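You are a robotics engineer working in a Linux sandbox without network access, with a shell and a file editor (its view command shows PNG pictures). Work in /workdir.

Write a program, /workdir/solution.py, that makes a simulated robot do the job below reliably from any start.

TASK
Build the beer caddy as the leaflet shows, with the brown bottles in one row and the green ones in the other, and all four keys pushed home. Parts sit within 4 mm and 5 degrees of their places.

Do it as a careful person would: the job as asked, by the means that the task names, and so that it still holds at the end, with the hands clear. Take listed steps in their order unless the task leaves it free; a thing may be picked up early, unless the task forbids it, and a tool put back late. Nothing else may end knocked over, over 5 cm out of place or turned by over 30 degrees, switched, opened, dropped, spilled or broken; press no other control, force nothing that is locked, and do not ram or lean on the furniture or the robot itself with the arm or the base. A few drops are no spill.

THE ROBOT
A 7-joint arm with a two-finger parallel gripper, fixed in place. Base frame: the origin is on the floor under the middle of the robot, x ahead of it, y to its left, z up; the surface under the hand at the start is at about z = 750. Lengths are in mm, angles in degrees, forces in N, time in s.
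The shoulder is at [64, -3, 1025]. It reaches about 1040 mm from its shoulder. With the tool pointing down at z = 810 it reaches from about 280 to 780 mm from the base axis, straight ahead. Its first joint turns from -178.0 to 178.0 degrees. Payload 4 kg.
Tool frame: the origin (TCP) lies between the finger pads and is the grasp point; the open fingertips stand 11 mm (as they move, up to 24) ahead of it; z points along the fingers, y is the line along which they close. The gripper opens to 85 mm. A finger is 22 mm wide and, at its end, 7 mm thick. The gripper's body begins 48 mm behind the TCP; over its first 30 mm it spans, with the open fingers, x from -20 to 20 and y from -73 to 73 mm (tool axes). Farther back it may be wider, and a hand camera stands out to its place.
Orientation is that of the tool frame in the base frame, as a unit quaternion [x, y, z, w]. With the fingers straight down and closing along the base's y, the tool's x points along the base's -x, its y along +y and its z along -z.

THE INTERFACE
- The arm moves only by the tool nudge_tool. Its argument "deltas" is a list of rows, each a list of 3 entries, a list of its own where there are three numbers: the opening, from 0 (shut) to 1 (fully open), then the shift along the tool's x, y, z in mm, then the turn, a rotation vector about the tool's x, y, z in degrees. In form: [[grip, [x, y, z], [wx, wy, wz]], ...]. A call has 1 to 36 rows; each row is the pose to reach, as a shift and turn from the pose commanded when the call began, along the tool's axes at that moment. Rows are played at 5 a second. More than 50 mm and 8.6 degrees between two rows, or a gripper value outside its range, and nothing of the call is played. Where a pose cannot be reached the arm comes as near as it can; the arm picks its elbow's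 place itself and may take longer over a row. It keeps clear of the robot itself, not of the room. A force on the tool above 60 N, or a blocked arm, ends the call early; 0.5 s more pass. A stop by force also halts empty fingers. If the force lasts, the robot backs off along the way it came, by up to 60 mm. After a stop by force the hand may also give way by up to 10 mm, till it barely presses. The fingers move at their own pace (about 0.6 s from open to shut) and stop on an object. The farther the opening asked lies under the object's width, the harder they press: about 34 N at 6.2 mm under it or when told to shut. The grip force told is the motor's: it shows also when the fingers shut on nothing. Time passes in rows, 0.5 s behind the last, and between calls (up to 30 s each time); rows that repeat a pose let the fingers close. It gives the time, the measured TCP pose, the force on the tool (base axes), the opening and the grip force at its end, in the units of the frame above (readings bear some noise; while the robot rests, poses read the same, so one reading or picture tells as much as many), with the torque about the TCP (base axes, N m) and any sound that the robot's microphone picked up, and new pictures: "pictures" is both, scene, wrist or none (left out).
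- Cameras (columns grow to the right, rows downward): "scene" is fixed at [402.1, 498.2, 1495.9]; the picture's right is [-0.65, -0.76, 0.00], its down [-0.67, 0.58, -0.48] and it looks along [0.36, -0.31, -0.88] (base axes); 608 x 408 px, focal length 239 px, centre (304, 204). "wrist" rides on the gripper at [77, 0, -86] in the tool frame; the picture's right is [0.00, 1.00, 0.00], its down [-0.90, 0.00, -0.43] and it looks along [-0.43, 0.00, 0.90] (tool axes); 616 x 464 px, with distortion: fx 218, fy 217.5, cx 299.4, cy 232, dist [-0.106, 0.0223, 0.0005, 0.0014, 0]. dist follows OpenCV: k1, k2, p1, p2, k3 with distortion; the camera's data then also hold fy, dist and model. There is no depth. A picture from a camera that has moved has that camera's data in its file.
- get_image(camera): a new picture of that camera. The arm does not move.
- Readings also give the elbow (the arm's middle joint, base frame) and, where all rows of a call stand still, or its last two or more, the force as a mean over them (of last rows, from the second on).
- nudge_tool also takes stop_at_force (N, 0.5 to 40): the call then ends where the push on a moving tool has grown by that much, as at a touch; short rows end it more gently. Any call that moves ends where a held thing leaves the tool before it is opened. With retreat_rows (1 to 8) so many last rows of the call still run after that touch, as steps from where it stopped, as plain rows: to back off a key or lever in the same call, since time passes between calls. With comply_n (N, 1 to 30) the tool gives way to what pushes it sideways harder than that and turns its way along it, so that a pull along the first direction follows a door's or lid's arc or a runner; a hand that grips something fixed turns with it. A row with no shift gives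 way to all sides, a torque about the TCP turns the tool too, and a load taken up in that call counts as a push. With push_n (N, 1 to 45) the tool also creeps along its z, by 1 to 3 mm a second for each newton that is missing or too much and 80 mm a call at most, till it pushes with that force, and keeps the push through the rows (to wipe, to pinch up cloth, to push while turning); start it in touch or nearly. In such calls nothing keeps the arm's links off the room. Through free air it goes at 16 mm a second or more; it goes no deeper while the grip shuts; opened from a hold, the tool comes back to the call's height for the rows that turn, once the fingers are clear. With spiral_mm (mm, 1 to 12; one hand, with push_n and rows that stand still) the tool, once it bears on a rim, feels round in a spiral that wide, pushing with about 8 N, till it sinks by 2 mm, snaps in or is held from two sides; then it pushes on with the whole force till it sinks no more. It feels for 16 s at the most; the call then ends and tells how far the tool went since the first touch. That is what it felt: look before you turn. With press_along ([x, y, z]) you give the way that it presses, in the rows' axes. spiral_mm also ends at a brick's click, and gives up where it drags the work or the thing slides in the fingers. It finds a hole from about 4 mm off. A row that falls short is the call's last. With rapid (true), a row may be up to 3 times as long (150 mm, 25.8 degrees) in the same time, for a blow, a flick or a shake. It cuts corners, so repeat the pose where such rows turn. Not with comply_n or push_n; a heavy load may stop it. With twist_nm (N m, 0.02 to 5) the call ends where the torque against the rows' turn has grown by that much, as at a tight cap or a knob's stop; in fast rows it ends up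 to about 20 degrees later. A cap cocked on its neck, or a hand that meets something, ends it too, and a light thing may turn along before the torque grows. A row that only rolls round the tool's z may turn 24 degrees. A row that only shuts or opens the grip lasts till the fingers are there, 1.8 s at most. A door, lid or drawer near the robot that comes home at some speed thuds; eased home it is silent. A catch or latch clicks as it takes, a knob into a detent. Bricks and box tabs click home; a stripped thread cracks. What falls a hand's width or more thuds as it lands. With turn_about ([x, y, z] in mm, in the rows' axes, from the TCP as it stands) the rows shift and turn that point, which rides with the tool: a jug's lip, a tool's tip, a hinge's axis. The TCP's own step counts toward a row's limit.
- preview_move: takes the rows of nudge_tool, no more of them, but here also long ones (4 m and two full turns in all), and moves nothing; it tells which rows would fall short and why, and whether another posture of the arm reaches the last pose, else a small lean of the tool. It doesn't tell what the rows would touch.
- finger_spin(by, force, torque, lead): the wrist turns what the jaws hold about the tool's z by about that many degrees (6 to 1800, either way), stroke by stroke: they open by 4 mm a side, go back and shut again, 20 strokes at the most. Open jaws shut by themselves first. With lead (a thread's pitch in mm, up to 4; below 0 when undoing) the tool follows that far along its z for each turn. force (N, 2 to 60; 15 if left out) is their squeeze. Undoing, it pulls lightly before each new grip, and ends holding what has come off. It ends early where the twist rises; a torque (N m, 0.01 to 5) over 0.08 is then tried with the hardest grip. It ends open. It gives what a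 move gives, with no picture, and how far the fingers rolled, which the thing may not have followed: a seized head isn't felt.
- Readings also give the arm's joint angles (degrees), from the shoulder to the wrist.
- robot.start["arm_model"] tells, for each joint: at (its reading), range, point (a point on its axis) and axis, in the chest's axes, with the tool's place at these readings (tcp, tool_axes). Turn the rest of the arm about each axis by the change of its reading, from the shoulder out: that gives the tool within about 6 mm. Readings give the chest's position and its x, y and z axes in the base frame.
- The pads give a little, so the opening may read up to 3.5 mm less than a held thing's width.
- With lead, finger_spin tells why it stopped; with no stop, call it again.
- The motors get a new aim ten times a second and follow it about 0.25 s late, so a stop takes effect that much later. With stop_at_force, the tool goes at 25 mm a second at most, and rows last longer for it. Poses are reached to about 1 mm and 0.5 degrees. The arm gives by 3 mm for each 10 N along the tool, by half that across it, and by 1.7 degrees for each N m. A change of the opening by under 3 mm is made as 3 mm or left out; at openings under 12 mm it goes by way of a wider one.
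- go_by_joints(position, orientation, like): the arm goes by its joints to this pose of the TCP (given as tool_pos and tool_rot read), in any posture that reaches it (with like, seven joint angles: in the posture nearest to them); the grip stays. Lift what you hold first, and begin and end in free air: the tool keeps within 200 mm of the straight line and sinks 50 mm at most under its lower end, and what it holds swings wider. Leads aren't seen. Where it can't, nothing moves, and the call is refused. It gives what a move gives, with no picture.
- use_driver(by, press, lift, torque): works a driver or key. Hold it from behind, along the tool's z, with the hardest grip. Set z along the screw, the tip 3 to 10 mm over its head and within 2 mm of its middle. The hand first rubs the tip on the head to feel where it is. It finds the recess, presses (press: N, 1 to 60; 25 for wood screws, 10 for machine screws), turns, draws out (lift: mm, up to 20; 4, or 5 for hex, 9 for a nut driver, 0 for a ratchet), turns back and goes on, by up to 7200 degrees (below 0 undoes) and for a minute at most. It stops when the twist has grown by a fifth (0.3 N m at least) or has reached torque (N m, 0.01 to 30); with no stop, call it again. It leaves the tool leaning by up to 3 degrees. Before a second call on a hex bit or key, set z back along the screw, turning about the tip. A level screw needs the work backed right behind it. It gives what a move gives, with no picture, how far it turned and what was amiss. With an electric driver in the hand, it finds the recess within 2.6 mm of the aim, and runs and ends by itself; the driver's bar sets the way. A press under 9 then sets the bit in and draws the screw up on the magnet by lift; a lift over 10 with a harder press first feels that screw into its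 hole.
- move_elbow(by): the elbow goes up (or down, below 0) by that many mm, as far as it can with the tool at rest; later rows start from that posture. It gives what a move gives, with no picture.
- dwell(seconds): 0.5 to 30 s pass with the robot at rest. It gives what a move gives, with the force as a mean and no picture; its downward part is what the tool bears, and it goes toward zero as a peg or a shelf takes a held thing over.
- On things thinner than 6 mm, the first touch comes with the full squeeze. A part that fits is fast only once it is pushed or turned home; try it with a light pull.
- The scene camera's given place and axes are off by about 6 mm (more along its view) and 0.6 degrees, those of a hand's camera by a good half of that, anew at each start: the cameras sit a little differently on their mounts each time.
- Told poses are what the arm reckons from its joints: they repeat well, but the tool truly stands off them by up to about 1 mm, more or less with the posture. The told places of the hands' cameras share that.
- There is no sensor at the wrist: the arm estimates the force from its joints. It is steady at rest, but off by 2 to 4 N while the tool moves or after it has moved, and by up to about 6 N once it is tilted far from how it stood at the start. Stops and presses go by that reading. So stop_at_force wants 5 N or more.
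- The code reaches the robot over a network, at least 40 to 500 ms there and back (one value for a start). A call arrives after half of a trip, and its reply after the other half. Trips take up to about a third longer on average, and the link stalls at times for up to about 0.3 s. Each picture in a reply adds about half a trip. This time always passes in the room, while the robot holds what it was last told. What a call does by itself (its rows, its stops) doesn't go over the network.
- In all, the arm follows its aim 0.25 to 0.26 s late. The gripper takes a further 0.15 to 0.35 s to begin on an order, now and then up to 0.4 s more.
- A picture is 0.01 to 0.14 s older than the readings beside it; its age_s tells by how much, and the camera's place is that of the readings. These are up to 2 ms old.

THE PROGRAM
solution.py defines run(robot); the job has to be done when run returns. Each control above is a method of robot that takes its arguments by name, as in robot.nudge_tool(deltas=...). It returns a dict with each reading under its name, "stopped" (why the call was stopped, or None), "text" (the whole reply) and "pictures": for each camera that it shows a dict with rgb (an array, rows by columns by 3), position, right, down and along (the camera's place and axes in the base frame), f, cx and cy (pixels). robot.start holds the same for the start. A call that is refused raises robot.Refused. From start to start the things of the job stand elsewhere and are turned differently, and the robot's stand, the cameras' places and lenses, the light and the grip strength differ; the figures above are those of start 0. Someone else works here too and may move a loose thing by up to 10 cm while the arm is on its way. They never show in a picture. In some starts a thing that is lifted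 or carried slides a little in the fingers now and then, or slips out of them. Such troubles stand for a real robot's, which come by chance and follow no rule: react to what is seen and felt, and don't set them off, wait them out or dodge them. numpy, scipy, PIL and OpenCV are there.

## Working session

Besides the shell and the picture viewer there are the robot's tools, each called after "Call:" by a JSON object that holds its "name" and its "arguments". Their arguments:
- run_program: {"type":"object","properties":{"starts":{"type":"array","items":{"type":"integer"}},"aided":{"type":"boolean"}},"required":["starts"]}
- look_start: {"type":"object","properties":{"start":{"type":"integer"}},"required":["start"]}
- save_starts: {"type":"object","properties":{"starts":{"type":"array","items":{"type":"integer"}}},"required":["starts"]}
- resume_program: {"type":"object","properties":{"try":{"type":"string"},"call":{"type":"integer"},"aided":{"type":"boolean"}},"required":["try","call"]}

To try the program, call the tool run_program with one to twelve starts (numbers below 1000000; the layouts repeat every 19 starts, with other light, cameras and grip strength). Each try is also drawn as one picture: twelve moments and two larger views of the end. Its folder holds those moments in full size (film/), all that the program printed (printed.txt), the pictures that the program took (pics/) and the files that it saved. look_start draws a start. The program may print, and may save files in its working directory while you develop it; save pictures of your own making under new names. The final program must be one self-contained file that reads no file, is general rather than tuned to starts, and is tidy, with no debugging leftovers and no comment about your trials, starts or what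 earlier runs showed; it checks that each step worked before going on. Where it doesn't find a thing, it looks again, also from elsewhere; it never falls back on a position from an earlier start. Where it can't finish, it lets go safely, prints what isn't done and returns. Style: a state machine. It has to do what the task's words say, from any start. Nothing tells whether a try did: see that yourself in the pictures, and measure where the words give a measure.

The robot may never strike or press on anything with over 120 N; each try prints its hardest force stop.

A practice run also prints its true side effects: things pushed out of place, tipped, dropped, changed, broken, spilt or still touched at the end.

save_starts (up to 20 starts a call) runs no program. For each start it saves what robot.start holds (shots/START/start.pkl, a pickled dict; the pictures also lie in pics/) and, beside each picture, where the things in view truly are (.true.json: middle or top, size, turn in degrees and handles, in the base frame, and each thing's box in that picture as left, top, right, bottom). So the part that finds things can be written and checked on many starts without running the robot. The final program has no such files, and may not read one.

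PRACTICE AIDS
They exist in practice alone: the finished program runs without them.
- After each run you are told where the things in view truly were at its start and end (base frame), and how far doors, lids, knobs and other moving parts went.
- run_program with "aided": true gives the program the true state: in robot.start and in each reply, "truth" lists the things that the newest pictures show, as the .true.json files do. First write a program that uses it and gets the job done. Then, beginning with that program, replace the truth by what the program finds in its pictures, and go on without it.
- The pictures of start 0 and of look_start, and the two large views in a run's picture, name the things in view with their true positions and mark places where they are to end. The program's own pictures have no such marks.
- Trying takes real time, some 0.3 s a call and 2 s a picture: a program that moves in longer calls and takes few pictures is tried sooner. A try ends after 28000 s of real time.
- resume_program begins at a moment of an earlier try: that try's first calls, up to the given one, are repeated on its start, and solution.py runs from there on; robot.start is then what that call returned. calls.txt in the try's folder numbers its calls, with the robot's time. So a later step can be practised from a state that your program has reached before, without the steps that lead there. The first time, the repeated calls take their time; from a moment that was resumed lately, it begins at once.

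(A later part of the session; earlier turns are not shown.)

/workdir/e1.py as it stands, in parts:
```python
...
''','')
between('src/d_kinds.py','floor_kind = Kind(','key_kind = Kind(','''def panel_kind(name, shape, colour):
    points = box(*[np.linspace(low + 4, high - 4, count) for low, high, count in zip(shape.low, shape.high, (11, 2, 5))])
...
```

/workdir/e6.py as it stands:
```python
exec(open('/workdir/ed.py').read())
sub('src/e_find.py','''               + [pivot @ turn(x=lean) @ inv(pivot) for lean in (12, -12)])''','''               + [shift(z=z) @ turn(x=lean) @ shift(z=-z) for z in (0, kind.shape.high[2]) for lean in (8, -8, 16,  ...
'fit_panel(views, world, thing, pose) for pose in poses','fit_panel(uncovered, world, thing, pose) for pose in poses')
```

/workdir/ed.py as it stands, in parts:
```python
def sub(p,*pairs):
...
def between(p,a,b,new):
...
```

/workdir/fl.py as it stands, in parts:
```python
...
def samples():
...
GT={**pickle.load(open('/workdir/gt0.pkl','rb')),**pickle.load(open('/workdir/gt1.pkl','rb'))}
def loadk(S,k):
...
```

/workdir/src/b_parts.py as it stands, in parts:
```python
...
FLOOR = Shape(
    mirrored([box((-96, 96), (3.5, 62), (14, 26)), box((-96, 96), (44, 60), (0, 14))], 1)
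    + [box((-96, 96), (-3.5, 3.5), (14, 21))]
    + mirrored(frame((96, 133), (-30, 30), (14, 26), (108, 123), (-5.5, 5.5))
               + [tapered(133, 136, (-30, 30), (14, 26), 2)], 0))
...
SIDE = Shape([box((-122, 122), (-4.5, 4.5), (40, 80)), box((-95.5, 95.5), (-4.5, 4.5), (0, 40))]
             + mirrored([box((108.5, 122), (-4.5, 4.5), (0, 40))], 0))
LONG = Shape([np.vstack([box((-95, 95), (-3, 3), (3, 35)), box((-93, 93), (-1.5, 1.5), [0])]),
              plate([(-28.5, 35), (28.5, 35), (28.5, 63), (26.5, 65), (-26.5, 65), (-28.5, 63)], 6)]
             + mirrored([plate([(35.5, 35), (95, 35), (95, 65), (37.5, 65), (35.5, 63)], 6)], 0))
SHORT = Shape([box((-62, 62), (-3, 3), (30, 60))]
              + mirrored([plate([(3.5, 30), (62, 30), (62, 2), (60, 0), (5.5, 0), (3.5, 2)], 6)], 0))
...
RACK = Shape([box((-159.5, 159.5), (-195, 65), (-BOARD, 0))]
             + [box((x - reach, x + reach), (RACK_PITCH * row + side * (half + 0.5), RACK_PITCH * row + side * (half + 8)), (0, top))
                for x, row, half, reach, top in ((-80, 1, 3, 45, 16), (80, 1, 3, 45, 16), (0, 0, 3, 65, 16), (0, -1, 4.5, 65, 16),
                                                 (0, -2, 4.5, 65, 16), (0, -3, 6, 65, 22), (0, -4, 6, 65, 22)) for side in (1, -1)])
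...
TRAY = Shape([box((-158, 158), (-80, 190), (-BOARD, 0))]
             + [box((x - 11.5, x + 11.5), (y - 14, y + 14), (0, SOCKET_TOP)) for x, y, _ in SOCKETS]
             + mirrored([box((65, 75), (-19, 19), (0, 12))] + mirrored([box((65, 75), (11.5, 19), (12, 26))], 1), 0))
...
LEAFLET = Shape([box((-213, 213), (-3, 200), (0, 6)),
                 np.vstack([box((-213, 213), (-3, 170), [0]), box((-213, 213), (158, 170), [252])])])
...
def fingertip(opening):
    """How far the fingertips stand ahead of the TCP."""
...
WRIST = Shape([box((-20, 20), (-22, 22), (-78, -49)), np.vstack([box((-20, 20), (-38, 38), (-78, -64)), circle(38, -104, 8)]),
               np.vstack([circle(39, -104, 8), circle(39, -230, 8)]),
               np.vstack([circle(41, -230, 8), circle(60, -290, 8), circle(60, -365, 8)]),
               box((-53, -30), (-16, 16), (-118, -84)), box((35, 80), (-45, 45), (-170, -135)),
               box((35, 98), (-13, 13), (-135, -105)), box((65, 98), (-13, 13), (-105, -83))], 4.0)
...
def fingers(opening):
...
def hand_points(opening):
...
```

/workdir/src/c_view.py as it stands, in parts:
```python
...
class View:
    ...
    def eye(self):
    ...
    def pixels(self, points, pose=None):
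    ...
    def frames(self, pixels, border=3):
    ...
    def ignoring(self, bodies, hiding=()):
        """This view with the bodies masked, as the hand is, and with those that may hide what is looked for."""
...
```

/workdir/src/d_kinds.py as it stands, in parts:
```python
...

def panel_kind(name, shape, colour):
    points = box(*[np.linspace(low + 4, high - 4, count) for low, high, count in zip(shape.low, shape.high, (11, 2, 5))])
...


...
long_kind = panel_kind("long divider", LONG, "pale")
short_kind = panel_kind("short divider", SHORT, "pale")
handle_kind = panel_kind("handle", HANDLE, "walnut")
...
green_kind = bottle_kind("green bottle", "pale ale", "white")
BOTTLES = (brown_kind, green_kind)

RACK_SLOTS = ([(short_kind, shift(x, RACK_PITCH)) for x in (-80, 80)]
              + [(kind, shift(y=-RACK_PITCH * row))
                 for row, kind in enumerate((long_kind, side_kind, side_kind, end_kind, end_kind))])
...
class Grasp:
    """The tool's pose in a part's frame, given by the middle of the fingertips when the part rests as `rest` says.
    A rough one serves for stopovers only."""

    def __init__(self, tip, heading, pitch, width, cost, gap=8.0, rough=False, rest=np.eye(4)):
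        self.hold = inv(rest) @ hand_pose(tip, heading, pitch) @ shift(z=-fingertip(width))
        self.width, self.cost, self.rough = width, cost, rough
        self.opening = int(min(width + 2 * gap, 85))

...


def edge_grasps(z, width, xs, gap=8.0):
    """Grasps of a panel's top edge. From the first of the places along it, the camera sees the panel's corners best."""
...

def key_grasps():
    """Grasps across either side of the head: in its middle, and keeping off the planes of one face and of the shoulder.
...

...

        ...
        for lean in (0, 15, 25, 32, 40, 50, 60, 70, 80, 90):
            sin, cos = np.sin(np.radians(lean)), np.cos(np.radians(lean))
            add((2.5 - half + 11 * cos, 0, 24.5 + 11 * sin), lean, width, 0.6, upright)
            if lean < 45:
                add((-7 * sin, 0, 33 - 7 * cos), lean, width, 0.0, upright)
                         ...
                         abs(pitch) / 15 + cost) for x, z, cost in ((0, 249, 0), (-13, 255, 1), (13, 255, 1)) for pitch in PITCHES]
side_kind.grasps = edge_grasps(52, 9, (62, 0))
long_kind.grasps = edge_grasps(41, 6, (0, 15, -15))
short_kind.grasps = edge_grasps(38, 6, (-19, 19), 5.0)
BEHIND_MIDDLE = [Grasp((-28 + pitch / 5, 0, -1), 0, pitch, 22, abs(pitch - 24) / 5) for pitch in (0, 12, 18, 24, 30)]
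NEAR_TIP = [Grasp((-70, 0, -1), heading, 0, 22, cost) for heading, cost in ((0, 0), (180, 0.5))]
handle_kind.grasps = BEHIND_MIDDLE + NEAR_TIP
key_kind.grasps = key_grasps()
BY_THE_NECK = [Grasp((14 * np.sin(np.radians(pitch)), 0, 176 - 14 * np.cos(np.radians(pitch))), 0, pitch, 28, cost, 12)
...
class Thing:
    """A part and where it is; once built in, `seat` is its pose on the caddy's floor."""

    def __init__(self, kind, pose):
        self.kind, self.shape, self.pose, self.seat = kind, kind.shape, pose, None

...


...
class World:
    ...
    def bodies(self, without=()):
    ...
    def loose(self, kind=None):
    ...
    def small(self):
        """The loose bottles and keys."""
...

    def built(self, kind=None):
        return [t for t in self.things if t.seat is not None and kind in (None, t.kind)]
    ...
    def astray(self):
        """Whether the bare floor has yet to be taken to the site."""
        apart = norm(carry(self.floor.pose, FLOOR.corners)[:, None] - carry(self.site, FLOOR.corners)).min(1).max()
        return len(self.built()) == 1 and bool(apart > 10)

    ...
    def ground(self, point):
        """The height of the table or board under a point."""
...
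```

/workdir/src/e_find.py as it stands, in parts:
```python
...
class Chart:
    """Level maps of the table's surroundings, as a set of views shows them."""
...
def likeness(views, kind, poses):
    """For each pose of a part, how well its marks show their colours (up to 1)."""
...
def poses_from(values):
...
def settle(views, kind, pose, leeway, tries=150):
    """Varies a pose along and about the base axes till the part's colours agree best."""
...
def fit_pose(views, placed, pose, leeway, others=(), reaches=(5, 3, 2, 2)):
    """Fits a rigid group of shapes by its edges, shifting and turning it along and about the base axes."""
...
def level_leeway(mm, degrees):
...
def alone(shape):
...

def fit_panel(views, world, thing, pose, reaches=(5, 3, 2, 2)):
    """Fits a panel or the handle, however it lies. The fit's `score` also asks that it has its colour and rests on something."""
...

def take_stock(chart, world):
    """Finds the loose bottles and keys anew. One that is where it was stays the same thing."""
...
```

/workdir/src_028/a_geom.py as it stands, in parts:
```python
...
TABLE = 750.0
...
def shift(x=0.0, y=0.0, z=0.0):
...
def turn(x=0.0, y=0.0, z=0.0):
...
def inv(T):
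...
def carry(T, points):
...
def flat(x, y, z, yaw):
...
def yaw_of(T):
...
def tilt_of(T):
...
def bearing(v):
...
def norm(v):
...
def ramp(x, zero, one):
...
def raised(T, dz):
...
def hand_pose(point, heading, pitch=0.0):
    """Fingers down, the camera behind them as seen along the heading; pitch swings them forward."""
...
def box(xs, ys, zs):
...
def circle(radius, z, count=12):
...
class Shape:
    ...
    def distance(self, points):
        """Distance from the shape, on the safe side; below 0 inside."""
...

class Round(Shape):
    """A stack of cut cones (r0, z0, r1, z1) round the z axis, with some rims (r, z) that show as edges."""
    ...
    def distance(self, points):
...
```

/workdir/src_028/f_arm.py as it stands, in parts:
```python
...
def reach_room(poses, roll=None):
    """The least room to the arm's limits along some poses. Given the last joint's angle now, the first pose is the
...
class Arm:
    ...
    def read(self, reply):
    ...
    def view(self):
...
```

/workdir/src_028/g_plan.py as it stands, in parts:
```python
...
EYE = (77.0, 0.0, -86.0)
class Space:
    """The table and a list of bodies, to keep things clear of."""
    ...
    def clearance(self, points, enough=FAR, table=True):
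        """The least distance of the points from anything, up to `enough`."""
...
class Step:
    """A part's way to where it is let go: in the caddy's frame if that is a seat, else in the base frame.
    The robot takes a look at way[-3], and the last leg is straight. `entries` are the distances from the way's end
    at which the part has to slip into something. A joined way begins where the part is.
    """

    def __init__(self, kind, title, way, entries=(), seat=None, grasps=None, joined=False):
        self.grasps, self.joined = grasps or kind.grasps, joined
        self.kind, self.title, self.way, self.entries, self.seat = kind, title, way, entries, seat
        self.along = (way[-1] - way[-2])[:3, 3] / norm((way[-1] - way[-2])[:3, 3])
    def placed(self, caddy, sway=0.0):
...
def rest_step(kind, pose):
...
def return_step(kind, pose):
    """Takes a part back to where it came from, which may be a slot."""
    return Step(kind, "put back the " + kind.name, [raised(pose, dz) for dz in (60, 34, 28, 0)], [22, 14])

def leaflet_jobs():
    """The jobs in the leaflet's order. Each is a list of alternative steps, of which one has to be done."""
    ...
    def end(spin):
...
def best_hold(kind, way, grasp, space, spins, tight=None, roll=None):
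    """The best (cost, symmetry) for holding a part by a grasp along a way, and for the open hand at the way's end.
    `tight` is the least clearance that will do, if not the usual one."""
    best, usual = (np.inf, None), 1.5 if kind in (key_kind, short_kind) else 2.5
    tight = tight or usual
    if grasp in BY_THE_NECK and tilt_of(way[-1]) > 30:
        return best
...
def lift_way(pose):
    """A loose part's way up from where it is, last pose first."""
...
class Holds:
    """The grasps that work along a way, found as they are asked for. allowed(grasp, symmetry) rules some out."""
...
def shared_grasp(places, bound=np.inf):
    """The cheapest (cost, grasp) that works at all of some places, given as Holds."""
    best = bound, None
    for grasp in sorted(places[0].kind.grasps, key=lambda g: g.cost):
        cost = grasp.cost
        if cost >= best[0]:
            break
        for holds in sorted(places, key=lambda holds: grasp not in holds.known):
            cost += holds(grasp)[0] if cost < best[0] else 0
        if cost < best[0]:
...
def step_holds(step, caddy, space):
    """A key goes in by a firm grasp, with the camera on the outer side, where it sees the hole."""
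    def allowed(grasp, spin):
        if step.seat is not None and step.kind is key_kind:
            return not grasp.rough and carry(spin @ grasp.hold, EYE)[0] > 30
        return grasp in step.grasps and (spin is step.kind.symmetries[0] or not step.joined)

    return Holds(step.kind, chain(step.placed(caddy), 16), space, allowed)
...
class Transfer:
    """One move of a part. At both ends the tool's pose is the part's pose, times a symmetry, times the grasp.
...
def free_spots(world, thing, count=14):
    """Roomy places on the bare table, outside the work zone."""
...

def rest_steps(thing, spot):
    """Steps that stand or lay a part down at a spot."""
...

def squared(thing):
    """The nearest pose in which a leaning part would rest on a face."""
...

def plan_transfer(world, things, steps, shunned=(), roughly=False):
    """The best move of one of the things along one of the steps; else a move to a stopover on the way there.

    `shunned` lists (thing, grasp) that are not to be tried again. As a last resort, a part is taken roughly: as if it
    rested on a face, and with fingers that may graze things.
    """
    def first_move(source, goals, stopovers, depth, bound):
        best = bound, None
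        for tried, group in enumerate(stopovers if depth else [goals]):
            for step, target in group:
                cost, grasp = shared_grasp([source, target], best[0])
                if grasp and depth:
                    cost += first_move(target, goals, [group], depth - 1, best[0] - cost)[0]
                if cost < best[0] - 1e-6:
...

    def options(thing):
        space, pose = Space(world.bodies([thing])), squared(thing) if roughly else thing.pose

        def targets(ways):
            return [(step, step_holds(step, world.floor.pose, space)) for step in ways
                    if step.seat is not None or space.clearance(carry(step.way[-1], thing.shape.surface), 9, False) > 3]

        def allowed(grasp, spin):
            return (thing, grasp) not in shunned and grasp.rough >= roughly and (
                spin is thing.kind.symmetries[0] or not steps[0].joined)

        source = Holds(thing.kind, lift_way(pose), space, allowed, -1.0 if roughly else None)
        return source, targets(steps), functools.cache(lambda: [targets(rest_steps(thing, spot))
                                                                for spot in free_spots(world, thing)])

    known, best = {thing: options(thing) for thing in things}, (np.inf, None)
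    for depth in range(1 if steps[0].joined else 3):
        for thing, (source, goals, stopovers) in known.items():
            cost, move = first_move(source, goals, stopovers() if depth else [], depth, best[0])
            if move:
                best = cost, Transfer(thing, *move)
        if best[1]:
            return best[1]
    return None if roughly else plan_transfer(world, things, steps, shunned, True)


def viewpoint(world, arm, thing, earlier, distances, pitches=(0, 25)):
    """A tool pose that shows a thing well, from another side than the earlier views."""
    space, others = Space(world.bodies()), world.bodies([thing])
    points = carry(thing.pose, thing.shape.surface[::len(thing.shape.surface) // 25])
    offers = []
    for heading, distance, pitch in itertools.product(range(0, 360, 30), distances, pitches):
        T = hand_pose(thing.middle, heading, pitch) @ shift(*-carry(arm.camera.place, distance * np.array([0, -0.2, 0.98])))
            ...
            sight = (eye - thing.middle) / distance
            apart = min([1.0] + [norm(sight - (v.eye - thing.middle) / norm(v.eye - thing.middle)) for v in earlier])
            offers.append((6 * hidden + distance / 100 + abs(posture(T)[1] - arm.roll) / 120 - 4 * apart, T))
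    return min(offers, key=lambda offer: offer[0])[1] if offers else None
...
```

```bash
cd /workdir && export OMP_NUM_THREADS=1 OPENBLAS_NUM_THREADS=1 && cat > e7.py <<'E'
exec(open('/workdir/ed.py').read())
# ---- kinds
sub('src/d_kinds.py','''def panel_kind(name, shape, colour):''','''def panel_kind(name, shape, colour):''',
'''BOTTLES = (brown_kind, green_kind)
''','''BOTTLES = (brown_kind, green_kind)
SLATS = (side_kind, long_kind, short_kind)
handle_kind.symmetries += [spin @ shift(z=16) @ turn(x=180) for spin in handle_kind.symmetries]
''',
'''    A rough one serves for stopovers only."""

    def __init__(self, tip, heading, pitch, width, cost, gap=8.0, rough=False, rest=np.eye(4)):
        self.hold = inv(rest) @ hand_pose(tip, heading, pitch) @ shift(z=-fingertip(width))
        self.width, self.cost, self.rough = width, cost, rough
''','''    A rough one serves for stopovers only. `tight` is the least clearance that will do, if not the usual one."""

    def __init__(self, tip, heading, pitch, width, cost, gap=8.0, rough=False, rest=np.eye(4), tight=None):
        self.hold = inv(rest) @ hand_pose(tip, heading, pitch) @ shift(z=-fingertip(width))
        self.width, self.cost, self.rough, self.tight = width, cost, rough, tight
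''',
'''def key_grasps():''','''def fallen_grasps(shape):
    """Rough grasps of a side or divider: of its faces from all round, and from edge to edge as it lies flat. With the
    leaning ones of those, it can be stood on end."""
    (half, skin_depth, height), grasps = shape.high, []
    for u, v in itertools.product((-1, -0.5, 0, 0.5, 1), (-1, 0, 1)):
        out = np.trunc([u, v])
        swings = ((), (0, 25, -25), (0, 22, -22, 45, -45))[np.count_nonzero(out)]
        for swing, (depth, gap, cost) in itertools.product(swings, ((12, 8, 1.0), (1, 4, 2.5))):
            pitch = np.arctan2(-out[0], out[1]) + np.radians(swing)
            tip = u * (half - 9) + depth * np.sin(pitch), 0, height / 2 + v * (height / 2 - 9) - depth * np.cos(pitch)
            grasps.append(Grasp(tip, 0, np.degrees(pitch), 2 * skin_depth, cost + abs(u) / 2, gap, True, tight=1.2))
    places = [(0, 0), (0, 25), (half / 2, 0), (-half / 2, 0)] + [(max(half - 50, 22), lean) for lean in (30, 45, 60)]
    for way, (x, lean), (below, cost) in itertools.product((1, -1), places, ((4, 1.5), (-0.6, 3), (-2.5, 5))):
        tip = -way * x, -height / 2, 11 * np.sin(np.radians(lean)) - skin_depth - below
        grasps.append(Grasp(tip, 90 - 90 * way, -lean, height, cost, 6, True, turn(x=90), 0.1))
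    return grasps


def key_grasps():''',
'''side_kind.grasps = edge_grasps(52, 9, (62, 0))
long_kind.grasps = edge_grasps(41, 6, (0, 15, -15))
short_kind.grasps = edge_grasps(38, 6, (-19, 19), 5.0)
BEHIND_MIDDLE = [Grasp((-28 + pitch / 5, 0, -1), 0, pitch, 22, abs(pitch - 24) / 5) for pitch in (0, 12, 18, 24, 30)]
''','''side_kind.grasps = edge_grasps(52, 9, (62, 0)) + fallen_grasps(SIDE)
long_kind.grasps = edge_grasps(41, 6, (0, 15, -15)) + fallen_grasps(LONG)
short_kind.grasps = edge_grasps(38, 6, (-19, 19), 5.0) + fallen_grasps(SHORT)
BEHIND_MIDDLE = [Grasp((-28 + pitch / 5, 0, z), 0, pitch, 22, cost + abs(pitch - 24) / 5, tight=tight) for pitch in (0, 12, 18, 24, 30)
                 for z, cost, tight in ((-1, 0, None), (1.5 + 11 * np.sin(np.radians(pitch)), 5, 1.0))]
''',
'''handle_kind.grasps = BEHIND_MIDDLE + NEAR_TIP
''','''handle_kind.grasps = BEHIND_MIDDLE + NEAR_TIP + [
    Grasp((x, y, z), 0, 0, width, 1 + abs(x) / 40, 4, True, rest, 1.0)
    for x in (0, 30, -30, 60, -60) for y, z, width, rest in ((0, 5, 22, np.eye(4)), (-8, 3, 16, turn(x=90)))]
''',
'''    """A part and where it is; once built in, `seat` is its pose on the caddy's floor."""
''','''    """A part and where it is; once built in, `seat` is its pose on the caddy's floor. A panel or handle that has left
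    its place in the rack or on the tray has `strayed`."""
''',
'self.kind, self.shape, self.pose, self.seat = kind, kind.shape, pose, None','self.kind, self.shape, self.pose, self.seat, self.strayed = kind, kind.shape, pose, None, False',
'''    def built(self, kind=None):''','''    def panels(self):
        """The loose panels, and the handle if it is loose."""
        return [t for t in self.loose() if t not in self.small()]

    def built(self, kind=None):''')
# ---- planning
sub('src/g_plan.py','''        self.grasps, self.joined = grasps or kind.grasps, joined
''','''        self.grasps, self.joined = grasps or [g for g in kind.grasps if seat is None or not g.rough], joined
''',
'''    """Takes a part back to where it came from, which may be a slot."""
    return Step(kind, "put back the " + kind.name, [raised(pose, dz) for dz in (60, 34, 28, 0)], [22, 14])''',
'''    """Takes a part to a place that may be a slot."""
    return Step(kind, "put back the " + kind.name, [raised(pose, dz) for dz in (60, 34, 28, 0)], [22, 15])''',
'''    `tight` is the least clearance that will do, if not the usual one."""
    best, usual = (np.inf, None), 1.5 if kind in (key_kind, short_kind) else 2.5
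    tight = tight or usual
''','''    `tight` is the least clearance that will do, if not the grasp's."""
    best, usual = (np.inf, None), 1.5 if kind in (key_kind, short_kind) else 2.5
    tight = tight or grasp.tight or usual
''')
between('src/g_plan.py','def rest_steps(','def squared(','''def grounded(kind, rest):
    """The pose of a part that is turned as `rest` says, on the ground over the origin."""
    return shift(*-carry(rest, kind.shape.centre)[:2], -carry(rest, kind.shape.corners)[:, 2].min()) @ rest


def on_its_edge(thing):
    return thing.kind is handle_kind and abs(thing.pose[2, 1]) > 0.75


def rest_steps(thing, spot):
    """Steps that stand or lay a part down at a spot. A handle on its edge is let go aslant, so that it topples."""
    kind = thing.kind
    rests = [(np.eye(4), 1 if kind in BOTTLES else 180)]
    if kind in SLATS or on_its_edge(thing):
        rests = [(turn(x=90 if kind in SLATS else 45), 360)]
    elif kind is key_kind or kind in BOTTLES and tilt_of(thing.pose) > 45:
        rests += [(turn(y=90), 360)] + [(turn(x=90), 360)] * (kind is key_kind and bool(abs(thing.pose[2, 1]) > 0.5))
    return [rest_step(kind, flat(*spot, bearing(spot) + yaw) @ grounded(kind, rest))
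            for rest, period in rests for yaw in range(0, period, 45)]


def slot_steps(world, kind):
    """Steps that stand a side or divider, upright or on end, in a slot of the rack that is wider than its own."""
    return [return_step(kind, world.rack @ slot @ grounded(kind, turn(y=spin))) for owner, slot in RACK_SLOTS
            for spin in (0, 90, -90) if kind in SLATS and owner.shape.high[1] > kind.shape.high[1]]


''')
between('src/g_plan.py','def plan_transfer(','    def first_move','''def plan_transfer(world, things, steps, shunned=(), roughly=False):
    """The best move of one of the things along one of the steps; else a move to a stopover on the way there. A thing
    that has strayed goes first, as it may lean on the others.

    `shunned` lists (thing, grasp) that are not to be tried again. As a last resort, a part is taken roughly: with
    fingers that may graze things, and a key as if it rested on a face.
    """
''')
between('src/g_plan.py','    def options(thing):','def viewpoint(','''    def options(thing):
        space, pose = Space(world.bodies([thing])), squared(thing) if roughly and thing.kind is key_kind else thing.pose

        def targets(ways):
            return [(step, step_holds(step, world.floor.pose, space)) for step in ways
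                    if step.seat is not None or space.clearance(carry(step.way[-2], thing.shape.surface), 9, False) > 3]

        def allowed(grasp, spin):
            return (thing, grasp) not in shunned and grasp.rough >= roughly and (
                spin is thing.kind.symmetries[0] or not steps[0].joined)

        @functools.cache
        def stopovers():
            slots = targets(slot_steps(world, thing.kind))
            return [slots] + [slots + targets(rest_steps(thing, spot)) for spot in free_spots(world, thing)]

        source = Holds(thing.kind, lift_way(pose), space, allowed, -1.0 if roughly else None)
        return source, sum(stopovers(), []) if on_its_edge(thing) else targets(steps), stopovers

    for strayed in (True, False):
        known, best = {thing: options(thing) for thing in things if thing.strayed == strayed}, (np.inf, None)
        for depth in range(1 if steps[0].joined else 3 + strayed):
            for thing, (source, goals, stopovers) in known.items():
                cost, move = first_move(source, goals, stopovers() if depth else [], depth, best[0])
                if move:
                    best = cost, Transfer(thing, *move)
            if best[1]:
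                return best[1]
    return None if roughly else plan_transfer(world, things, steps, shunned, True)


''')
# ---- finding
between('src/e_find.py','def fit_panel(','def take_stock','''def refit_board(views, world, shape, pose):
    """The pose of the rack or the tray, which may have been pushed a little."""
    others = [body for body in world.bodies() if body[0] is not shape]
    fits = [fit_pose(views, alone(shape), pose @ shift(x, y), level_leeway(3, 1.5), others, (4, 3, 2))
            for x, y in ((0, 0), (0, 7), (0, -7), (0, 14), (0, -14), (10, 0), (-10, 0))]
    best = max(fits, key=lambda fit: fit.merit)
    return best.pose if best.share > 0.4 else pose


def fit_panel(views, world, thing, poses):
    """The best fit of a panel or the handle from some poses. Its `score` also asks that it rests on something."""
    others, fits = world.bodies([thing]), []
    for pose in poses:
        fit = fit_pose(views, alone(thing.shape), pose, [5] * 6, others)
        gap = Space(others).clearance(carry(fit.pose, thing.shape.surface), 20)
        fit.score = (fit.share - 0.4) * np.sqrt(fit.count / max(fit.share, 0.01)) / 10 - 0.02 * max(0, abs(gap) - 2)
        fits.append(fit)
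    return max(fits, key=lambda fit: fit.score)


def panel_starts(views, world, thing):
    """Some poses in which a panel's outline has its colour: near its last pose, and where most of that colour is."""
    kind, colour, chance = thing.kind, thing.kind.marks[0][0], np.random.default_rng(0)
    alike = [t for t in world.things if t.kind in BOTTLES + (floor_kind,) or t.kind.marks[0][0] == colour]
    masked = [(t.shape, t.pose) for t in alike if t is not thing] + [(LEAFLET, world.leaflet)] * (world.leaflet is not None)
    views = [view.ignoring(masked, [(t.shape, t.pose) for t in world.things if t not in alike]) for view in views]
    chart, peaks, spots = Chart(views, cell=5.0), [], []
    for z in TABLE + np.arange(10, 100, 20):
        pattern = [(colour, z, 1.0, np.vstack([circle(8, 0), circle(20, 0)]))]
        peaks += [(score, np.array([x, y, z])) for score, x, y, _ in chart.peaks(pattern, count=4, apart=80)]
    for _, spot in sorted(peaks, key=lambda peak: -peak[0]):
        if len(spots) < 3 and world.table.distance(spot[None])[0] < 0 and all(norm(spot - other) > 70 for other in spots):
            spots.append(spot)

    centred, count = shift(*-kind.shape.centre), 1500
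    groups = [(thing.middle, thing.pose @ inv(centred) @ poses_from(chance.normal(0, (20, 25, 8, 25, 3, 6), (count, 6))))]
    for spot in spots:
        places = spot + chance.normal(0, (0.2, 0.2, 0.1), (count, 3)) * kind.shape.radius
        groups.append((spot, poses_from(np.c_[places, Rotation.random(count, 0).as_rotvec(degrees=True)])))
    offers, starts = [], []
    for spot, middles in groups:
        near, tried = [view for view in views if view.frames(view.pixels(spot))], middles @ centred
        for pose in tried[np.argsort(-likeness(near, kind, tried))[:3]] if near else ():
            offers.append(settle(near, kind, settle(near, kind, pose, [10] * 6, 100)[1], [4] * 6, 100)[1])
    for pose in sorted(offers, key=lambda pose: -likeness(views, kind, pose)[0]):
        if len(starts) < 5 and all(apart(kind.shape, pose, other) > 8 for other in starts):
            starts.append(pose)
    return starts


def find_panel(views, world, thing):
    """The best fit of a loose panel or of the handle, wherever it has come to lie."""
    def polished(fit):
        better = fit_panel(views, world, thing, [fit.pose @ change for change in changes])
        return polished(better) if better.score > fit.score + 0.05 else better

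    middle, top = shift(*thing.shape.centre), shift(z=thing.shape.high[2])
    rolls = [middle @ turn(x=roll) @ inv(middle) for roll in ((0, 45, 90, 135) if thing.kind is handle_kind else (0, 180))]
    changes = (rolls + [shift(x=side * x) for x in range(6, 43, 6) for side in (1, -1)] + [shift(z=8), shift(z=-8)]
               + [edge @ turn(x=lean) @ inv(edge) for edge in (np.eye(4), top) for lean in (8, -8, 16, -16)])
    best = polished(fit_panel(views, world, thing, [thing.pose]))
    if best.share < 0.78 or best.score < 1:
        starts = [best.pose] + [pose @ roll for pose in panel_starts(views, world, thing) for roll in rolls]
        starts += [thing.pose @ shift(y=y) @ turn(x=lean) for y in range(-36, 37, 8) for lean in (0, 20, -20)]
        best = polished(fit_panel(views, world, thing, starts))
    return best


def check_panels(views, world):
    """Finds the rack, the tray and the loose panels anew. Returns the panels that are not as they were."""
    rack, tray = refit_board(views, world, RACK, world.rack), refit_board(views, world, TRAY, world.tray)
    for thing in world.panels():
        if not thing.strayed:
            thing.pose = (tray @ inv(world.tray) if thing.kind is handle_kind else rack @ inv(world.rack)) @ thing.pose
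    world.rack, world.tray = rack, tray
    moved = []
    for thing in world.panels():
        level = fit_pose(views, alone(thing.shape), thing.pose, level_leeway(2, 0.5), world.bodies([thing]), (3, 2, 2))
        check_panels.info.append((thing.kind.name, level.share, level.count, fit_panel(views, world, thing, [thing.pose]).share))
        if level.share < max(0.6, fit_panel(views, world, thing, [thing.pose]).share - 0.1):
            moved.append((level.share, thing))
    for _, thing in sorted(moved, key=lambda entry: -entry[0]):
        thing.pose, thing.strayed = find_panel(views, world, thing).pose, True
    return [thing for _, thing in moved]


check_panels.info = []


''')
sub('src/a_geom.py','''class Round(Shape):''','''def apart(shape, A, B):
    """How far a shape's corners at one pose are from those at another."""
    return norm(carry(A, shape.corners)[:, None] - carry(B, shape.corners)).min(1).max()


class Round(Shape):''')
sub('src/d_kinds.py','''        apart = norm(carry(self.floor.pose, FLOOR.corners)[:, None] - carry(self.site, FLOOR.corners)).min(1).max()
        return len(self.built()) == 1 and bool(apart > 10)''','''        return len(self.built()) == 1 and bool(apart(FLOOR, self.floor.pose, self.site) > 10)''')
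sub('src/g_plan.py','''            apart = min([1.0]''','''            fresh = min([1.0]''','- 4 * apart, T','- 4 * fresh, T')
E
python3 e7.py; cat > t59.py <<'E'
# planning for the fallen samples, at their true poses
exec(open('fl.py').read())
S=samples(); ks=[int(a) for a in sys.argv[1:]] or range(len(S)); jobs=leaflet_jobs()
for k in ks:
    vs,w,th,G=loadk(S,k); th.pose=G; th.strayed=True; kind=th.kind
    if kind is end_kind: continue
    if kind is not side_kind or k==24: w.things=[t for t in w.things if t is th or not(t.kind in BOTTLES and kind is handle_kind)]
    w.things=[t for t in w.things if t is th or not any(t.pose is GT[j] for j in range(k))]
    steps=jobs[{side_kind:4,long_kind:6,short_kind:7,handle_kind:15}[kind]]; out=[]; t0=time.time()
    for _ in range(5):
        tr=plan_transfer(w,[th],steps)
        if tr is None: out.append('NONE'); break
        g=tr.grasp; T=th.pose@tr.take@g.hold; E=tr.step.placed(w.floor.pose)[-1]; P=E@tr.put@g.hold; lean=lambda T:np.degrees(np.arccos(-T[2,2]))
        out.append('g%d w%d c%.1f lean %d>%d %s'%(kind.grasps.index(g),g.width,g.cost,lean(T),lean(P),'SEAT' if tr.step.seat is not None else tr.step.title[:3]+str(np.round(E[2,:3]).astype(int))))
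        if tr.step.seat is not None: break
        th.pose=E
        if kind is handle_kind: th.pose=flat(*th.middle[:2],TABLE,yaw_of(E))
    print(k,kind.name[:5],np.round(G[2,:3],1),' | '.join(out),'%.0fs'%(time.time()-t0),flush=True)
E
(timeout 560 python3 t59.py $(seq 0 2 27) > o1.txt 2>&1 &  timeout 560 python3 t59.py $(seq 1 2 27) > o2.txt 2>&1; wait); sort -n o1.txt o2.txt | tr -d "'"
```

```text
0 side [-0.   0.2  1. ] g98 w9 c1.5 lean 13>0 put[0 0 1] | g0 w9 c0.0 lean 0>0 SEAT 1s
1 side [-0.  1. -0.] g134 w80 c5.0 lean 0>0 set[0 1 0] | g121 w80 c3.0 lean 59>30 put[1 0 0] | g0 w9 c0.0 lean 90>0 SEAT 6s
4 handl [-0.   0.5 -0.8] g2 w22 c2.4 lean 34>11 SEAT 0s
5 short [-0.2 -1.   0.2] g131 w60 c5.0 lean 17>0 set[0 1 0] | g143 w60 c5.0 lean 59>30 put[1 0 0] | g0 w6 c0.0 lean 89>2 SEAT 16s
6 short [ 0.  -0.9  0.4] g35 w6 c3.0 lean 65>22 put[0 0 1] | g0 w6 c0.0 lean 0>2 SEAT 1s
7 long  [ 0. -1. -0.] NONE 1s
8 short [ 0.  -1.  -0.2] NONE 1s
9 short [ 0.2 -1.  -0.2] g107 w60 c5.0 lean 36>24 set[0 1 0] | g122 w60 c5.0 lean 59>30 put[1 0 0] | g1 w6 c1.0 lean 78>12 SEAT 12s
10 handl [-0.  -0.5  0.9] g12 w22 c1.0 lean 29>0 set[0 0 1] | g7 w22 c5.0 lean 24>24 SEAT 1s
11 side [-0.  -0.9 -0.3] NONE 0s
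12 handl [ 0. -1.  0.] g13 w16 c1.0 lean 1>45 set[0 1 1] | g7 w22 c5.0 lean 24>24 SEAT 0s
13 long  [-0.1  1.   0. ] g134 w65 c3.0 lean 17>24 set[0 1 0] | g128 w65 c3.0 lean 59>30 put[1 0 0] | g16 w6 c1.8 lean 77>12 SEAT 11s
14 short [ 0. -0.  1.] g0 w6 c0.0 lean 0>2 SEAT 0s
15 short [ 0.  1. -0.] NONE 1s
16 side [0.  0.3 1. ] g98 w9 c1.5 lean 15>0 put[0 0 1] | g0 w9 c0.0 lean 0>0 SEAT 0s
19 handl [ 0.  -0.3  1. ] g6 w22 c0.0 lean 26>24 SEAT 0s
20 side [ 0. -0.  1.] g38 w9 c1.5 lean 0>0 put[0 0 1] | g0 w9 c0.0 lean 0>0 SEAT 0s
21 side [0.  0.8 0.6] g11 w9 c5.1 lean 53>24 SEAT 0s
22 handl [-0.1 -0.7 -0.7] NONE 1s
23 side [0.  0.9 0.4] g34 w9 c1.5 lean 66>22 put[0 0 1] | g0 w9 c0.0 lean 0>0 SEAT 0s
24 side [-0.  1. -0.] g113 w80 c5.0 lean 0>0 set[0 1 0] | g121 w80 c3.0 lean 59>30 put[1 0 0] | g0 w9 c0.0 lean 90>0 SEAT 5s
25 handl [0.  0.5 0.9] g2 w22 c2.4 lean 29>11 SEAT 0s
26 long  [-0.   0.3  1. ] g0 w6 c0.0 lean 15>0 put[0 0 1] | g7 w6 c0.8 lean 0>0 SEAT 1s
27 side [0. 1. 0.] NONE 1s
```

```bash
cd /workdir && export OMP_NUM_THREADS=1 OPENBLAS_NUM_THREADS=1 && cat > e8.py <<'E'
exec(open('/workdir/ed.py').read())
between('src/d_kinds.py','    places = [(0, 0)','    return grasps\n\n\ndef key_grasps','''    places = [(x, lean) for x in (0, half / 2, -half / 2, half - 9, 9 - half) for lean in (0, 22)] + [(6 - half, 45)]
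    places += [(max(half - 50, 22), lean) for lean in (45, 60)]
    for way, (x, lean), below, gap in itertools.product((1, -1), places, (4, -0.8, -2.5), (6, 2.5) if height < 80 else [6]):
        tip = -way * x, -height / 2, 11 * np.sin(np.radians(lean)) - skin_depth - below
        cost = 1.5 + 5 * ramp(below, 0, -2.5) + (below < 0) + (6 - gap) / 2 + abs(x) / 50 + lean / 45
        grasps.append(Grasp(tip, 90 - 90 * way, -lean, height, cost, gap, True, turn(x=90), 0.1))
''')
sub('src/e_find.py','''        best = polished(fit_panel(views, world, thing, starts))
    return best
''','''        best = polished(fit_panel(views, world, thing, starts))
    best.pose = raised(best.pose, max(0.0, *(world.ground(p) - p[2] for p in carry(best.pose, thing.shape.corners))))
    return best
''')
E
python3 e8.py; sed -i 's/th.pose=G; th.strayed=True/th.pose=raised(G,max(0,*(w.ground(p)-p[2] for p in carry(G,th.shape.corners)))); th.strayed=True/' t59.py
(timeout 560 python3 t59.py 1 7 11 22 24 13 > o1.txt 2>&1 &  timeout 560 python3 t59.py 5 8 9 15 27 10 > o2.txt 2>&1; wait); sort -n o1.txt o2.txt | tr -d "'"; python3 - <<'E'
exec(open('/workdir/dev.py').read())
for k in SLATS+(handle_kind,):
    bad=[i for i,g in enumerate(k.grasps) if k.shape.distance(carry(g.hold,np.vstack([WRIST.surface,[p for p in fingers(int(g.opening)).surface]]))).min()<0.5]
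    print(k.name,len(k.grasps),bad,[i for i,g in enumerate(k.grasps) if g.depth(k.shape)<2])
E
```

```text
1 side [-0.  1. -0.] g168 w80 c4.2 lean 21>68 put[-1  0  0] | g86 w9 c1.5 lean 0>0 put[1 0 0] | g0 w9 c0.0 lean 90>0 SEAT 6s
5 short [-0.2 -1.   0.2] g194 w60 c4.7 lean 17>0 set[0 1 0] | g254 w60 c5.9 lean 59>30 put[1 0 0] | g0 w6 c0.0 lean 89>2 SEAT 35s
7 long  [ 0. -1. -0.] NONE 2s
8 short [ 0.  -1.  -0.2] NONE 1s
9 short [ 0.2 -1.  -0.2] g104 w60 c4.1 lean 14>0 set[0 1 0] | g164 w60 c6.2 lean 44>45 put[1 0 0] | g1 w6 c1.0 lean 78>12 SEAT 25s
10 handl [-0.  -0.5  0.9] g12 w22 c1.0 lean 29>0 set[0 0 1] | g7 w22 c5.0 lean 24>24 SEAT 1s
11 side [-0.  -0.9 -0.3] NONE 0s
13 long  [-0.1  1.   0. ] g195 w65 c4.6 lean 14>21 set[0 1 0] | g183 w65 c6.3 lean 59>30 put[1 0 0] | g16 w6 c1.8 lean 77>12 SEAT 23s
15 short [ 0.  1. -0.] NONE 1s
22 handl [-0.1 -0.7 -0.7] NONE 1s
24 side [-0.  1. -0.] g142 w80 c4.1 lean 0>0 set[0 1 0] | g139 w80 c6.9 lean 59>30 put[1 0 0] | g0 w9 c0.0 lean 90>0 SEAT 5s
27 side [0. 1. 0.] NONE 4s
side 180 [138, 177] [125, 133, 134, 164, 172, 173]
long divider 265 [] [113, 114, 117, 118, 119, 120, 125, 126, 129, 130, 131, 132, 137, 138, 141, 142, 143, 144, 149, 150, 153, 154, 155, 156, 161, 162, 165, 166, 167, 168, 169, 170, 171, 172, 173, 174, 177, 178, 179, 180, 181, 182, 183, 184, 185, 186, 191, 192, 195, 196, 197, 198, 203, 204, 207, 208, 209, 210, 215, 216, 219, 220, 221, 222, 227, 228, 231, 232, 233, 234, 239, 240, 243, 244, 245, 246, 247, 248, 249, 250, 251, 252, 255, 256, 257, 258, 259, 260, 261, 262, 263, 264]
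short divider 258 [] [112, 113, 124, 125, 136, 137, 148, 149, 158, 159, 160, 161, 164, 165, 166, 167, 172, 173, 178, 179, 190, 191, 202, 203, 214, 215, 226, 227, 236, 237, 238, 239, 242, 243, 244, 245, 250, 251, 256, 257]
handle 22 [] []
```

```bash
cd /workdir && export OMP_NUM_THREADS=1 OPENBLAS_NUM_THREADS=1 && cat > t60.py <<'E'
exec(open('fl.py').read())
S=samples(); NAME={id(v):n for n,v in globals().items() if isinstance(v,Shape)}
for k in map(int,sys.argv[1:]):
    vs,w,th,G=loadk(S,k); th.pose=G; kind=th.kind
    w.things=[t for t in w.things if t is th or not (any(t.pose is GT[j] for j in range(k)) or t.kind in BOTTLES)]
    L=inv(w.tray if kind is handle_kind else w.rack)@G; print('==',k,kind.name,'in rack: centre',carry(L,kind.shape.centre),'x',L[:3,0],'z',L[:3,2]); res=[]
    for i,g in enumerate(kind.grasps):
        for sp in kind.symmetries:
            T=G@sp@g.hold
            if T[2,2]>0.05: continue
            P=carry(T,hand_points(g.opening)); d=[(min(s.distance(carry(inv(B),P)).min(),99),NAME[id(s)]) for s,B in w.bodies([th]) if norm(carry(B,s.centre)-T[:3,3])<s.radius+200]+[(P[:,2].min()-TABLE,'table')]
            res.append((min(d)[0],i,g.width,g.opening,int(np.degrees(np.arccos(-T[2,2]))),int(reach_room([T])),carry(sp@g.hold,(0,0,fingertip(g.width))).round(),[(round(a,1),n) for a,n in sorted(d)[:2]]))
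    for r in sorted([r for r in res if r[5]>2],key=lambda r:-r[0])[:3]: print('  ',*r[1:])
E
python3 t60.py 7 8 11 22 27 | sed 's/np.float64//g'
```

```text
== 7 long divider in rack: centre [-26.2   -5.16  18.74] x [ 1.   -0.02  0.  ] z [ 0.02  1.   -0.01]
   128 65.0 70 22 17 [48.  3. 32.] [((-1.0), 'SHORT'), ((0.4), 'RACK')]
   130 65.0 70 22 17 [48. -2. 32.] [((-1.0), 'SHORT'), ((2.1), 'RACK')]
   132 65.0 70 22 18 [48. -4. 32.] [((-1.0), 'SHORT'), ((3.8), 'RACK')]
== 8 short divider in rack: centre [-81.88  85.01  -0.63] x [ 1. -0.  0.] z [ 0.    0.99 -0.17]
   117 60.0 65 9 26 [31.  2. 30.] [((-5.8), 'END'), ((-2.8), 'RACK')]
   119 60.0 65 9 26 [31.  0. 30.] [((-5.9), 'END'), ((-2.8), 'RACK')]
   143 60.0 65 9 29 [53.  0. 30.] [((-5.9), 'END'), ((-4.5), 'SIDE')]
== 11 side in rack: centre [-45.96  90.42   9.36] x [ 1.    0.03 -0.  ] z [-0.02  0.94 -0.34]
   134 80.0 85 48 4 [-116.   -6.   40.] [((-0.0), 'table'), ((12.4), 'SHORT')]
   133 80.0 85 48 4 [-116.   -4.   40.] [((-1.6), 'table'), ((12.4), 'SHORT')]
   121 80.0 85 19 30 [113.   4.  40.] [((-2.3), 'SHORT'), ((-1.5), 'table')]
== 22 handle in rack: centre [-38.61  11.37  23.21] x [ 0.96  0.26 -0.07] z [-0.22  0.63 -0.74]
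   19 16 24 48 34 [-60.  -3.   8.] [((14.3), 'TRAY'), ((14.6), 'KEY')]
   21 16 24 48 34 [-60.  -3.   8.] [((14.3), 'TRAY'), ((14.6), 'KEY')]
   13 16 24 48 30 [-0. -3.  8.] [((10.1), 'TRAY'), ((18.1), 'table')]
== 27 side in rack: centre [  0.74 -52.2   20.86] x [-1.  0.  0.] z [0.   1.   0.01]
   132 80.0 85 44 3 [116.  -1.  40.] [((13.8), 'LONG'), ((13.8), 'RACK')]
   133 80.0 85 44 4 [116.   4.  40.] [((13.8), 'LONG'), ((18.6), 'RACK')]
   134 80.0 85 44 4 [116.   6.  40.] [((13.8), 'LONG'), ((20.3), 'RACK')]
```

```bash
cd /workdir && export OMP_NUM_THREADS=1 OPENBLAS_NUM_THREADS=1 && cat > e9.py <<'E'
exec(open('/workdir/ed.py').read())
between('src/d_kinds.py','    places = [(x, lean)','    return grasps\n\n\ndef key_grasps','''    for way, x, lean, below, gap in itertools.product((1, -1), np.linspace(7 - half, half - 7, int(half / 6)), (0, 18, 33, 47, 60),
                                                      (4, -0.8, -2.5), (6, 2.5) if height < 80 else [6]):
        tip = -way * x + way * 11 * np.cos(np.radians(lean)) * bool(lean), -height / 2, 11 * np.sin(np.radians(lean)) - skin_depth - below
        tip = (-way * (x + 11 * np.cos(np.radians(lean)) * bool(lean)),) + tip[1:]
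        cost = 1.5 + 5 * ramp(below, 0, -2.5) + (below < 0) + (6 - gap) / 2 + abs(x) / 50 + lean / 45
        grasp = Grasp(tip, 90 - 90 * way, -lean, height, cost, gap, True, turn(x=90), 0.1)
        edges = box(way * -x + np.array([-5, 5]), [0], (2, height - 2))
        grasps += [grasp] * bool(shape.distance(edges).max() < 0)
''')
sub('src/d_kinds.py','''        tip = -way * x + way * 11 * np.cos(np.radians(lean)) * bool(lean), -height / 2, 11 * np.sin(np.radians(lean)) - skin_depth - below
        tip = (-way * (x + 11 * np.cos(np.radians(lean)) * bool(lean)),) + tip[1:]
''','''        sin, cos = np.sin(np.radians(lean)), np.cos(np.radians(lean))
        tip = x - way * 11 * cos * bool(lean), -height / 2, 11 * sin - skin_depth - below
''','''        grasp = Grasp(tip, 90 - 90 * way, -lean, height, cost, gap, True, turn(x=90), 0.1)
        edges = box(way * -x + np.array([-5, 5]), [0], (2, height - 2))
        grasps += [grasp] * bool(shape.distance(edges).max() < 0)
''','''        if shape.distance(box((x - 4, x, x + 4), [0], (3, height - 3))).max() < 0:
            grasps.append(Grasp(tip, 90 - 90 * way, -lean, height, cost, gap, True, turn(x=90), 0.1))
''')
sub('src/g_plan.py','''    at which the part has to slip into something. A joined way begins where the part is.
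''','''    at which the part has to slip into something. A joined way begins where the part is. `rest` is where it comes to rest.
''','''self.kind, self.title, self.way, self.entries, self.seat = kind, title, way, entries, seat''','''self.kind, self.title, self.way, self.entries, self.seat, self.rest = kind, title, way, entries, seat, way[-1]''',
'key=lambda holds: grasp not in holds.known','key=lambda holds: -len(holds.known)',
'''    """A key goes in by a firm grasp, with the camera on the outer side, where it sees the hole."""
    def allowed(grasp, spin):
        if step.seat is not None and step.kind is key_kind:
            return not grasp.rough and carry(spin @ grasp.hold, EYE)[0] > 30
        return grasp in step.grasps and (spin is step.kind.symmetries[0] or not step.joined)
''','''    """A key goes in by a firm grasp, with the camera on the outer side, where it sees the hole. What goes into a slot by
    a rough grasp is held low."""
    def allowed(grasp, spin):
        if grasp.rough:
            return step.seat is None and (not step.entries or (step.way[-1] @ spin @ grasp.hold)[2, 3] < TABLE + 110)
        if step.seat is not None and step.kind is key_kind:
            return carry(spin @ grasp.hold, EYE)[0] > 30
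        return grasp in step.grasps and (spin is step.kind.symmetries[0] or not step.joined)
''','grasps or [g for g in kind.grasps if seat is None or not g.rough], joined','grasps or kind.grasps, joined')
between('src/g_plan.py','def on_its_edge(','def slot_steps','''def rest_steps(thing, spot):
    """Steps that stand or lay a part down at a spot. The handle may also be let go aslant, so that it topples."""
    kind, steps = thing.kind, []
    rests = [(turn(x=90), 360) if kind in SLATS else (np.eye(4), 1 if kind in BOTTLES else 180)]
    if kind is key_kind or kind in BOTTLES and tilt_of(thing.pose) > 45:
        rests += [(turn(y=90), 360)] + [(turn(x=90), 360)] * (kind is key_kind and bool(abs(thing.pose[2, 1]) > 0.5))
    for rest, period in rests + [(turn(x=45), 360)] * (kind is handle_kind):
        for yaw in range(0, period, 45):
            place = flat(*spot, bearing(spot) + yaw)
            steps.append(rest_step(kind, place @ grounded(kind, rest)))
            if kind is handle_kind:
                steps[-1].rest = place
    return steps


''')
sub('src/g_plan.py','''            for step, target in group:
                cost, grasp = shared_grasp([source, target], best[0])
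                if grasp and depth:
                    cost += first_move(target, goals''','''            for step, target, onward in group:
                cost, grasp = shared_grasp([source, target], best[0])
                if grasp and depth:
                    cost += first_move(onward, goals''',
'''            return [(step, step_holds(step, world.floor.pose, space)) for step in ways
''','''            return [(step, step_holds(step, world.floor.pose, space), Holds(thing.kind, lift_way(step.rest), space, lambda *_: True))
                    for step in ways
''','''        return source, sum(stopovers(), []) if on_its_edge(thing) else targets(steps), stopovers''','''        return source, targets(steps), stopovers''',
'''for spot in free_spots(world, thing)]

        source''','''for spot in free_spots(world, thing)]

        source''',
'''    best = bound, None
    for grasp in sorted(places[0].kind.grasps, key=lambda g: g.cost):
        cost = grasp.cost
        if cost >= best[0]:
            break
        for holds in sorted(places, key=lambda holds: -len(holds.known)):
''','''    best, places = (bound, None), sorted(places, key=lambda holds: -len(holds.known))
    for grasp in sorted(places[0].kind.grasps, key=lambda g: g.cost):
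        cost = grasp.cost
        if cost >= best[0]:
            break
        for holds in places:
''')
E
python3 e9.py; sed -i 's/th.pose=E$/th.pose=tr.step.rest/; /if kind is handle_kind: th.pose=flat/d' t59.py
(timeout 560 python3 t59.py 1 7 11 22 24 13 > o1.txt 2>&1 &  timeout 560 python3 t59.py 5 8 9 15 27 10 12 > o2.txt 2>&1; wait); sort -n o1.txt o2.txt | tr -d "'"; python3 - <<'E'
import time;t=time.time()
exec(open('/workdir/dev.py').read()); print(time.time()-t)
for k in SLATS+(handle_kind,):
    bad=[i for i,g in enumerate(k.grasps) if k.shape.distance(carry(g.hold,np.vstack([WRIST.surface,[p for p in fingers(int(g.opening)).surface]]))).min()<0.5]
    print(k.name,len(k.grasps),bad)
E
```

```text
1 side [-0.  1. -0.] g610 w80 c7.0 lean 59>30 put[1 0 0] | g0 w9 c0.0 lean 90>0 SEAT 7s
5 short [-0.2 -1.   0.2] g464 w60 c4.5 lean 17>0 set[0 1 0] | g488 w60 c5.8 lean 59>30 put[1 0 0] | g0 w6 c0.0 lean 89>2 SEAT 76s
7 long  [ 0. -1. -0.] NONE 2s
8 short [ 0.  -1.  -0.2] NONE 2s
9 short [ 0.2 -1.  -0.2] g440 w60 c4.9 lean 11>17 set[0 1 0] | g212 w60 c5.5 lean 46>43 put[1 0 0] | g1 w6 c1.0 lean 78>12 SEAT 86s
10 handl [-0.  -0.5  0.9] g12 w22 c1.0 lean 29>0 set[0 0 1] | g7 w22 c5.0 lean 24>24 SEAT 1s
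11 side [-0.  -0.9 -0.3] g176 w80 c9.9 lean 61>30 put[1 0 0] | g1 w9 c1.0 lean 78>11 SEAT 1s
12 handl [ 0. -1.  0.] g13 w16 c1.0 lean 1>45 set[0 1 1] | g7 w22 c5.0 lean 24>24 SEAT 1s
13 long  [-0.1  1.   0. ] g567 w65 c4.8 lean 10>17 set[0 1 0] | g279 w65 c5.1 lean 46>43 put[1 0 0] | g16 w6 c1.8 lean 77>12 SEAT 80s
15 short [ 0.  1. -0.] g524 w60 c5.0 lean 1>0 set[0 1 0] | g212 w60 c5.5 lean 46>43 put[1 0 0] | g9 w6 c2.9 lean 77>12 SEAT 67s
22 handl [-0.1 -0.7 -0.7] NONE 0s
24 side [-0.  1. -0.] g508 w80 c4.2 lean 0>0 set[0 1 0] | g202 w80 c5.7 lean 47>43 put[1 0 0] | g0 w9 c0.0 lean 90>0 SEAT 18s
27 side [0. 1. 0.] NONE 1s
0.9019773006439209
side 642 [114, 129, 144, 159, 174, 189, 204, 219, 234, 249, 504, 519, 534, 549, 564, 579, 594, 609, 624, 639]
long divider 769 []
short divider 582 []
handle 22 []
```

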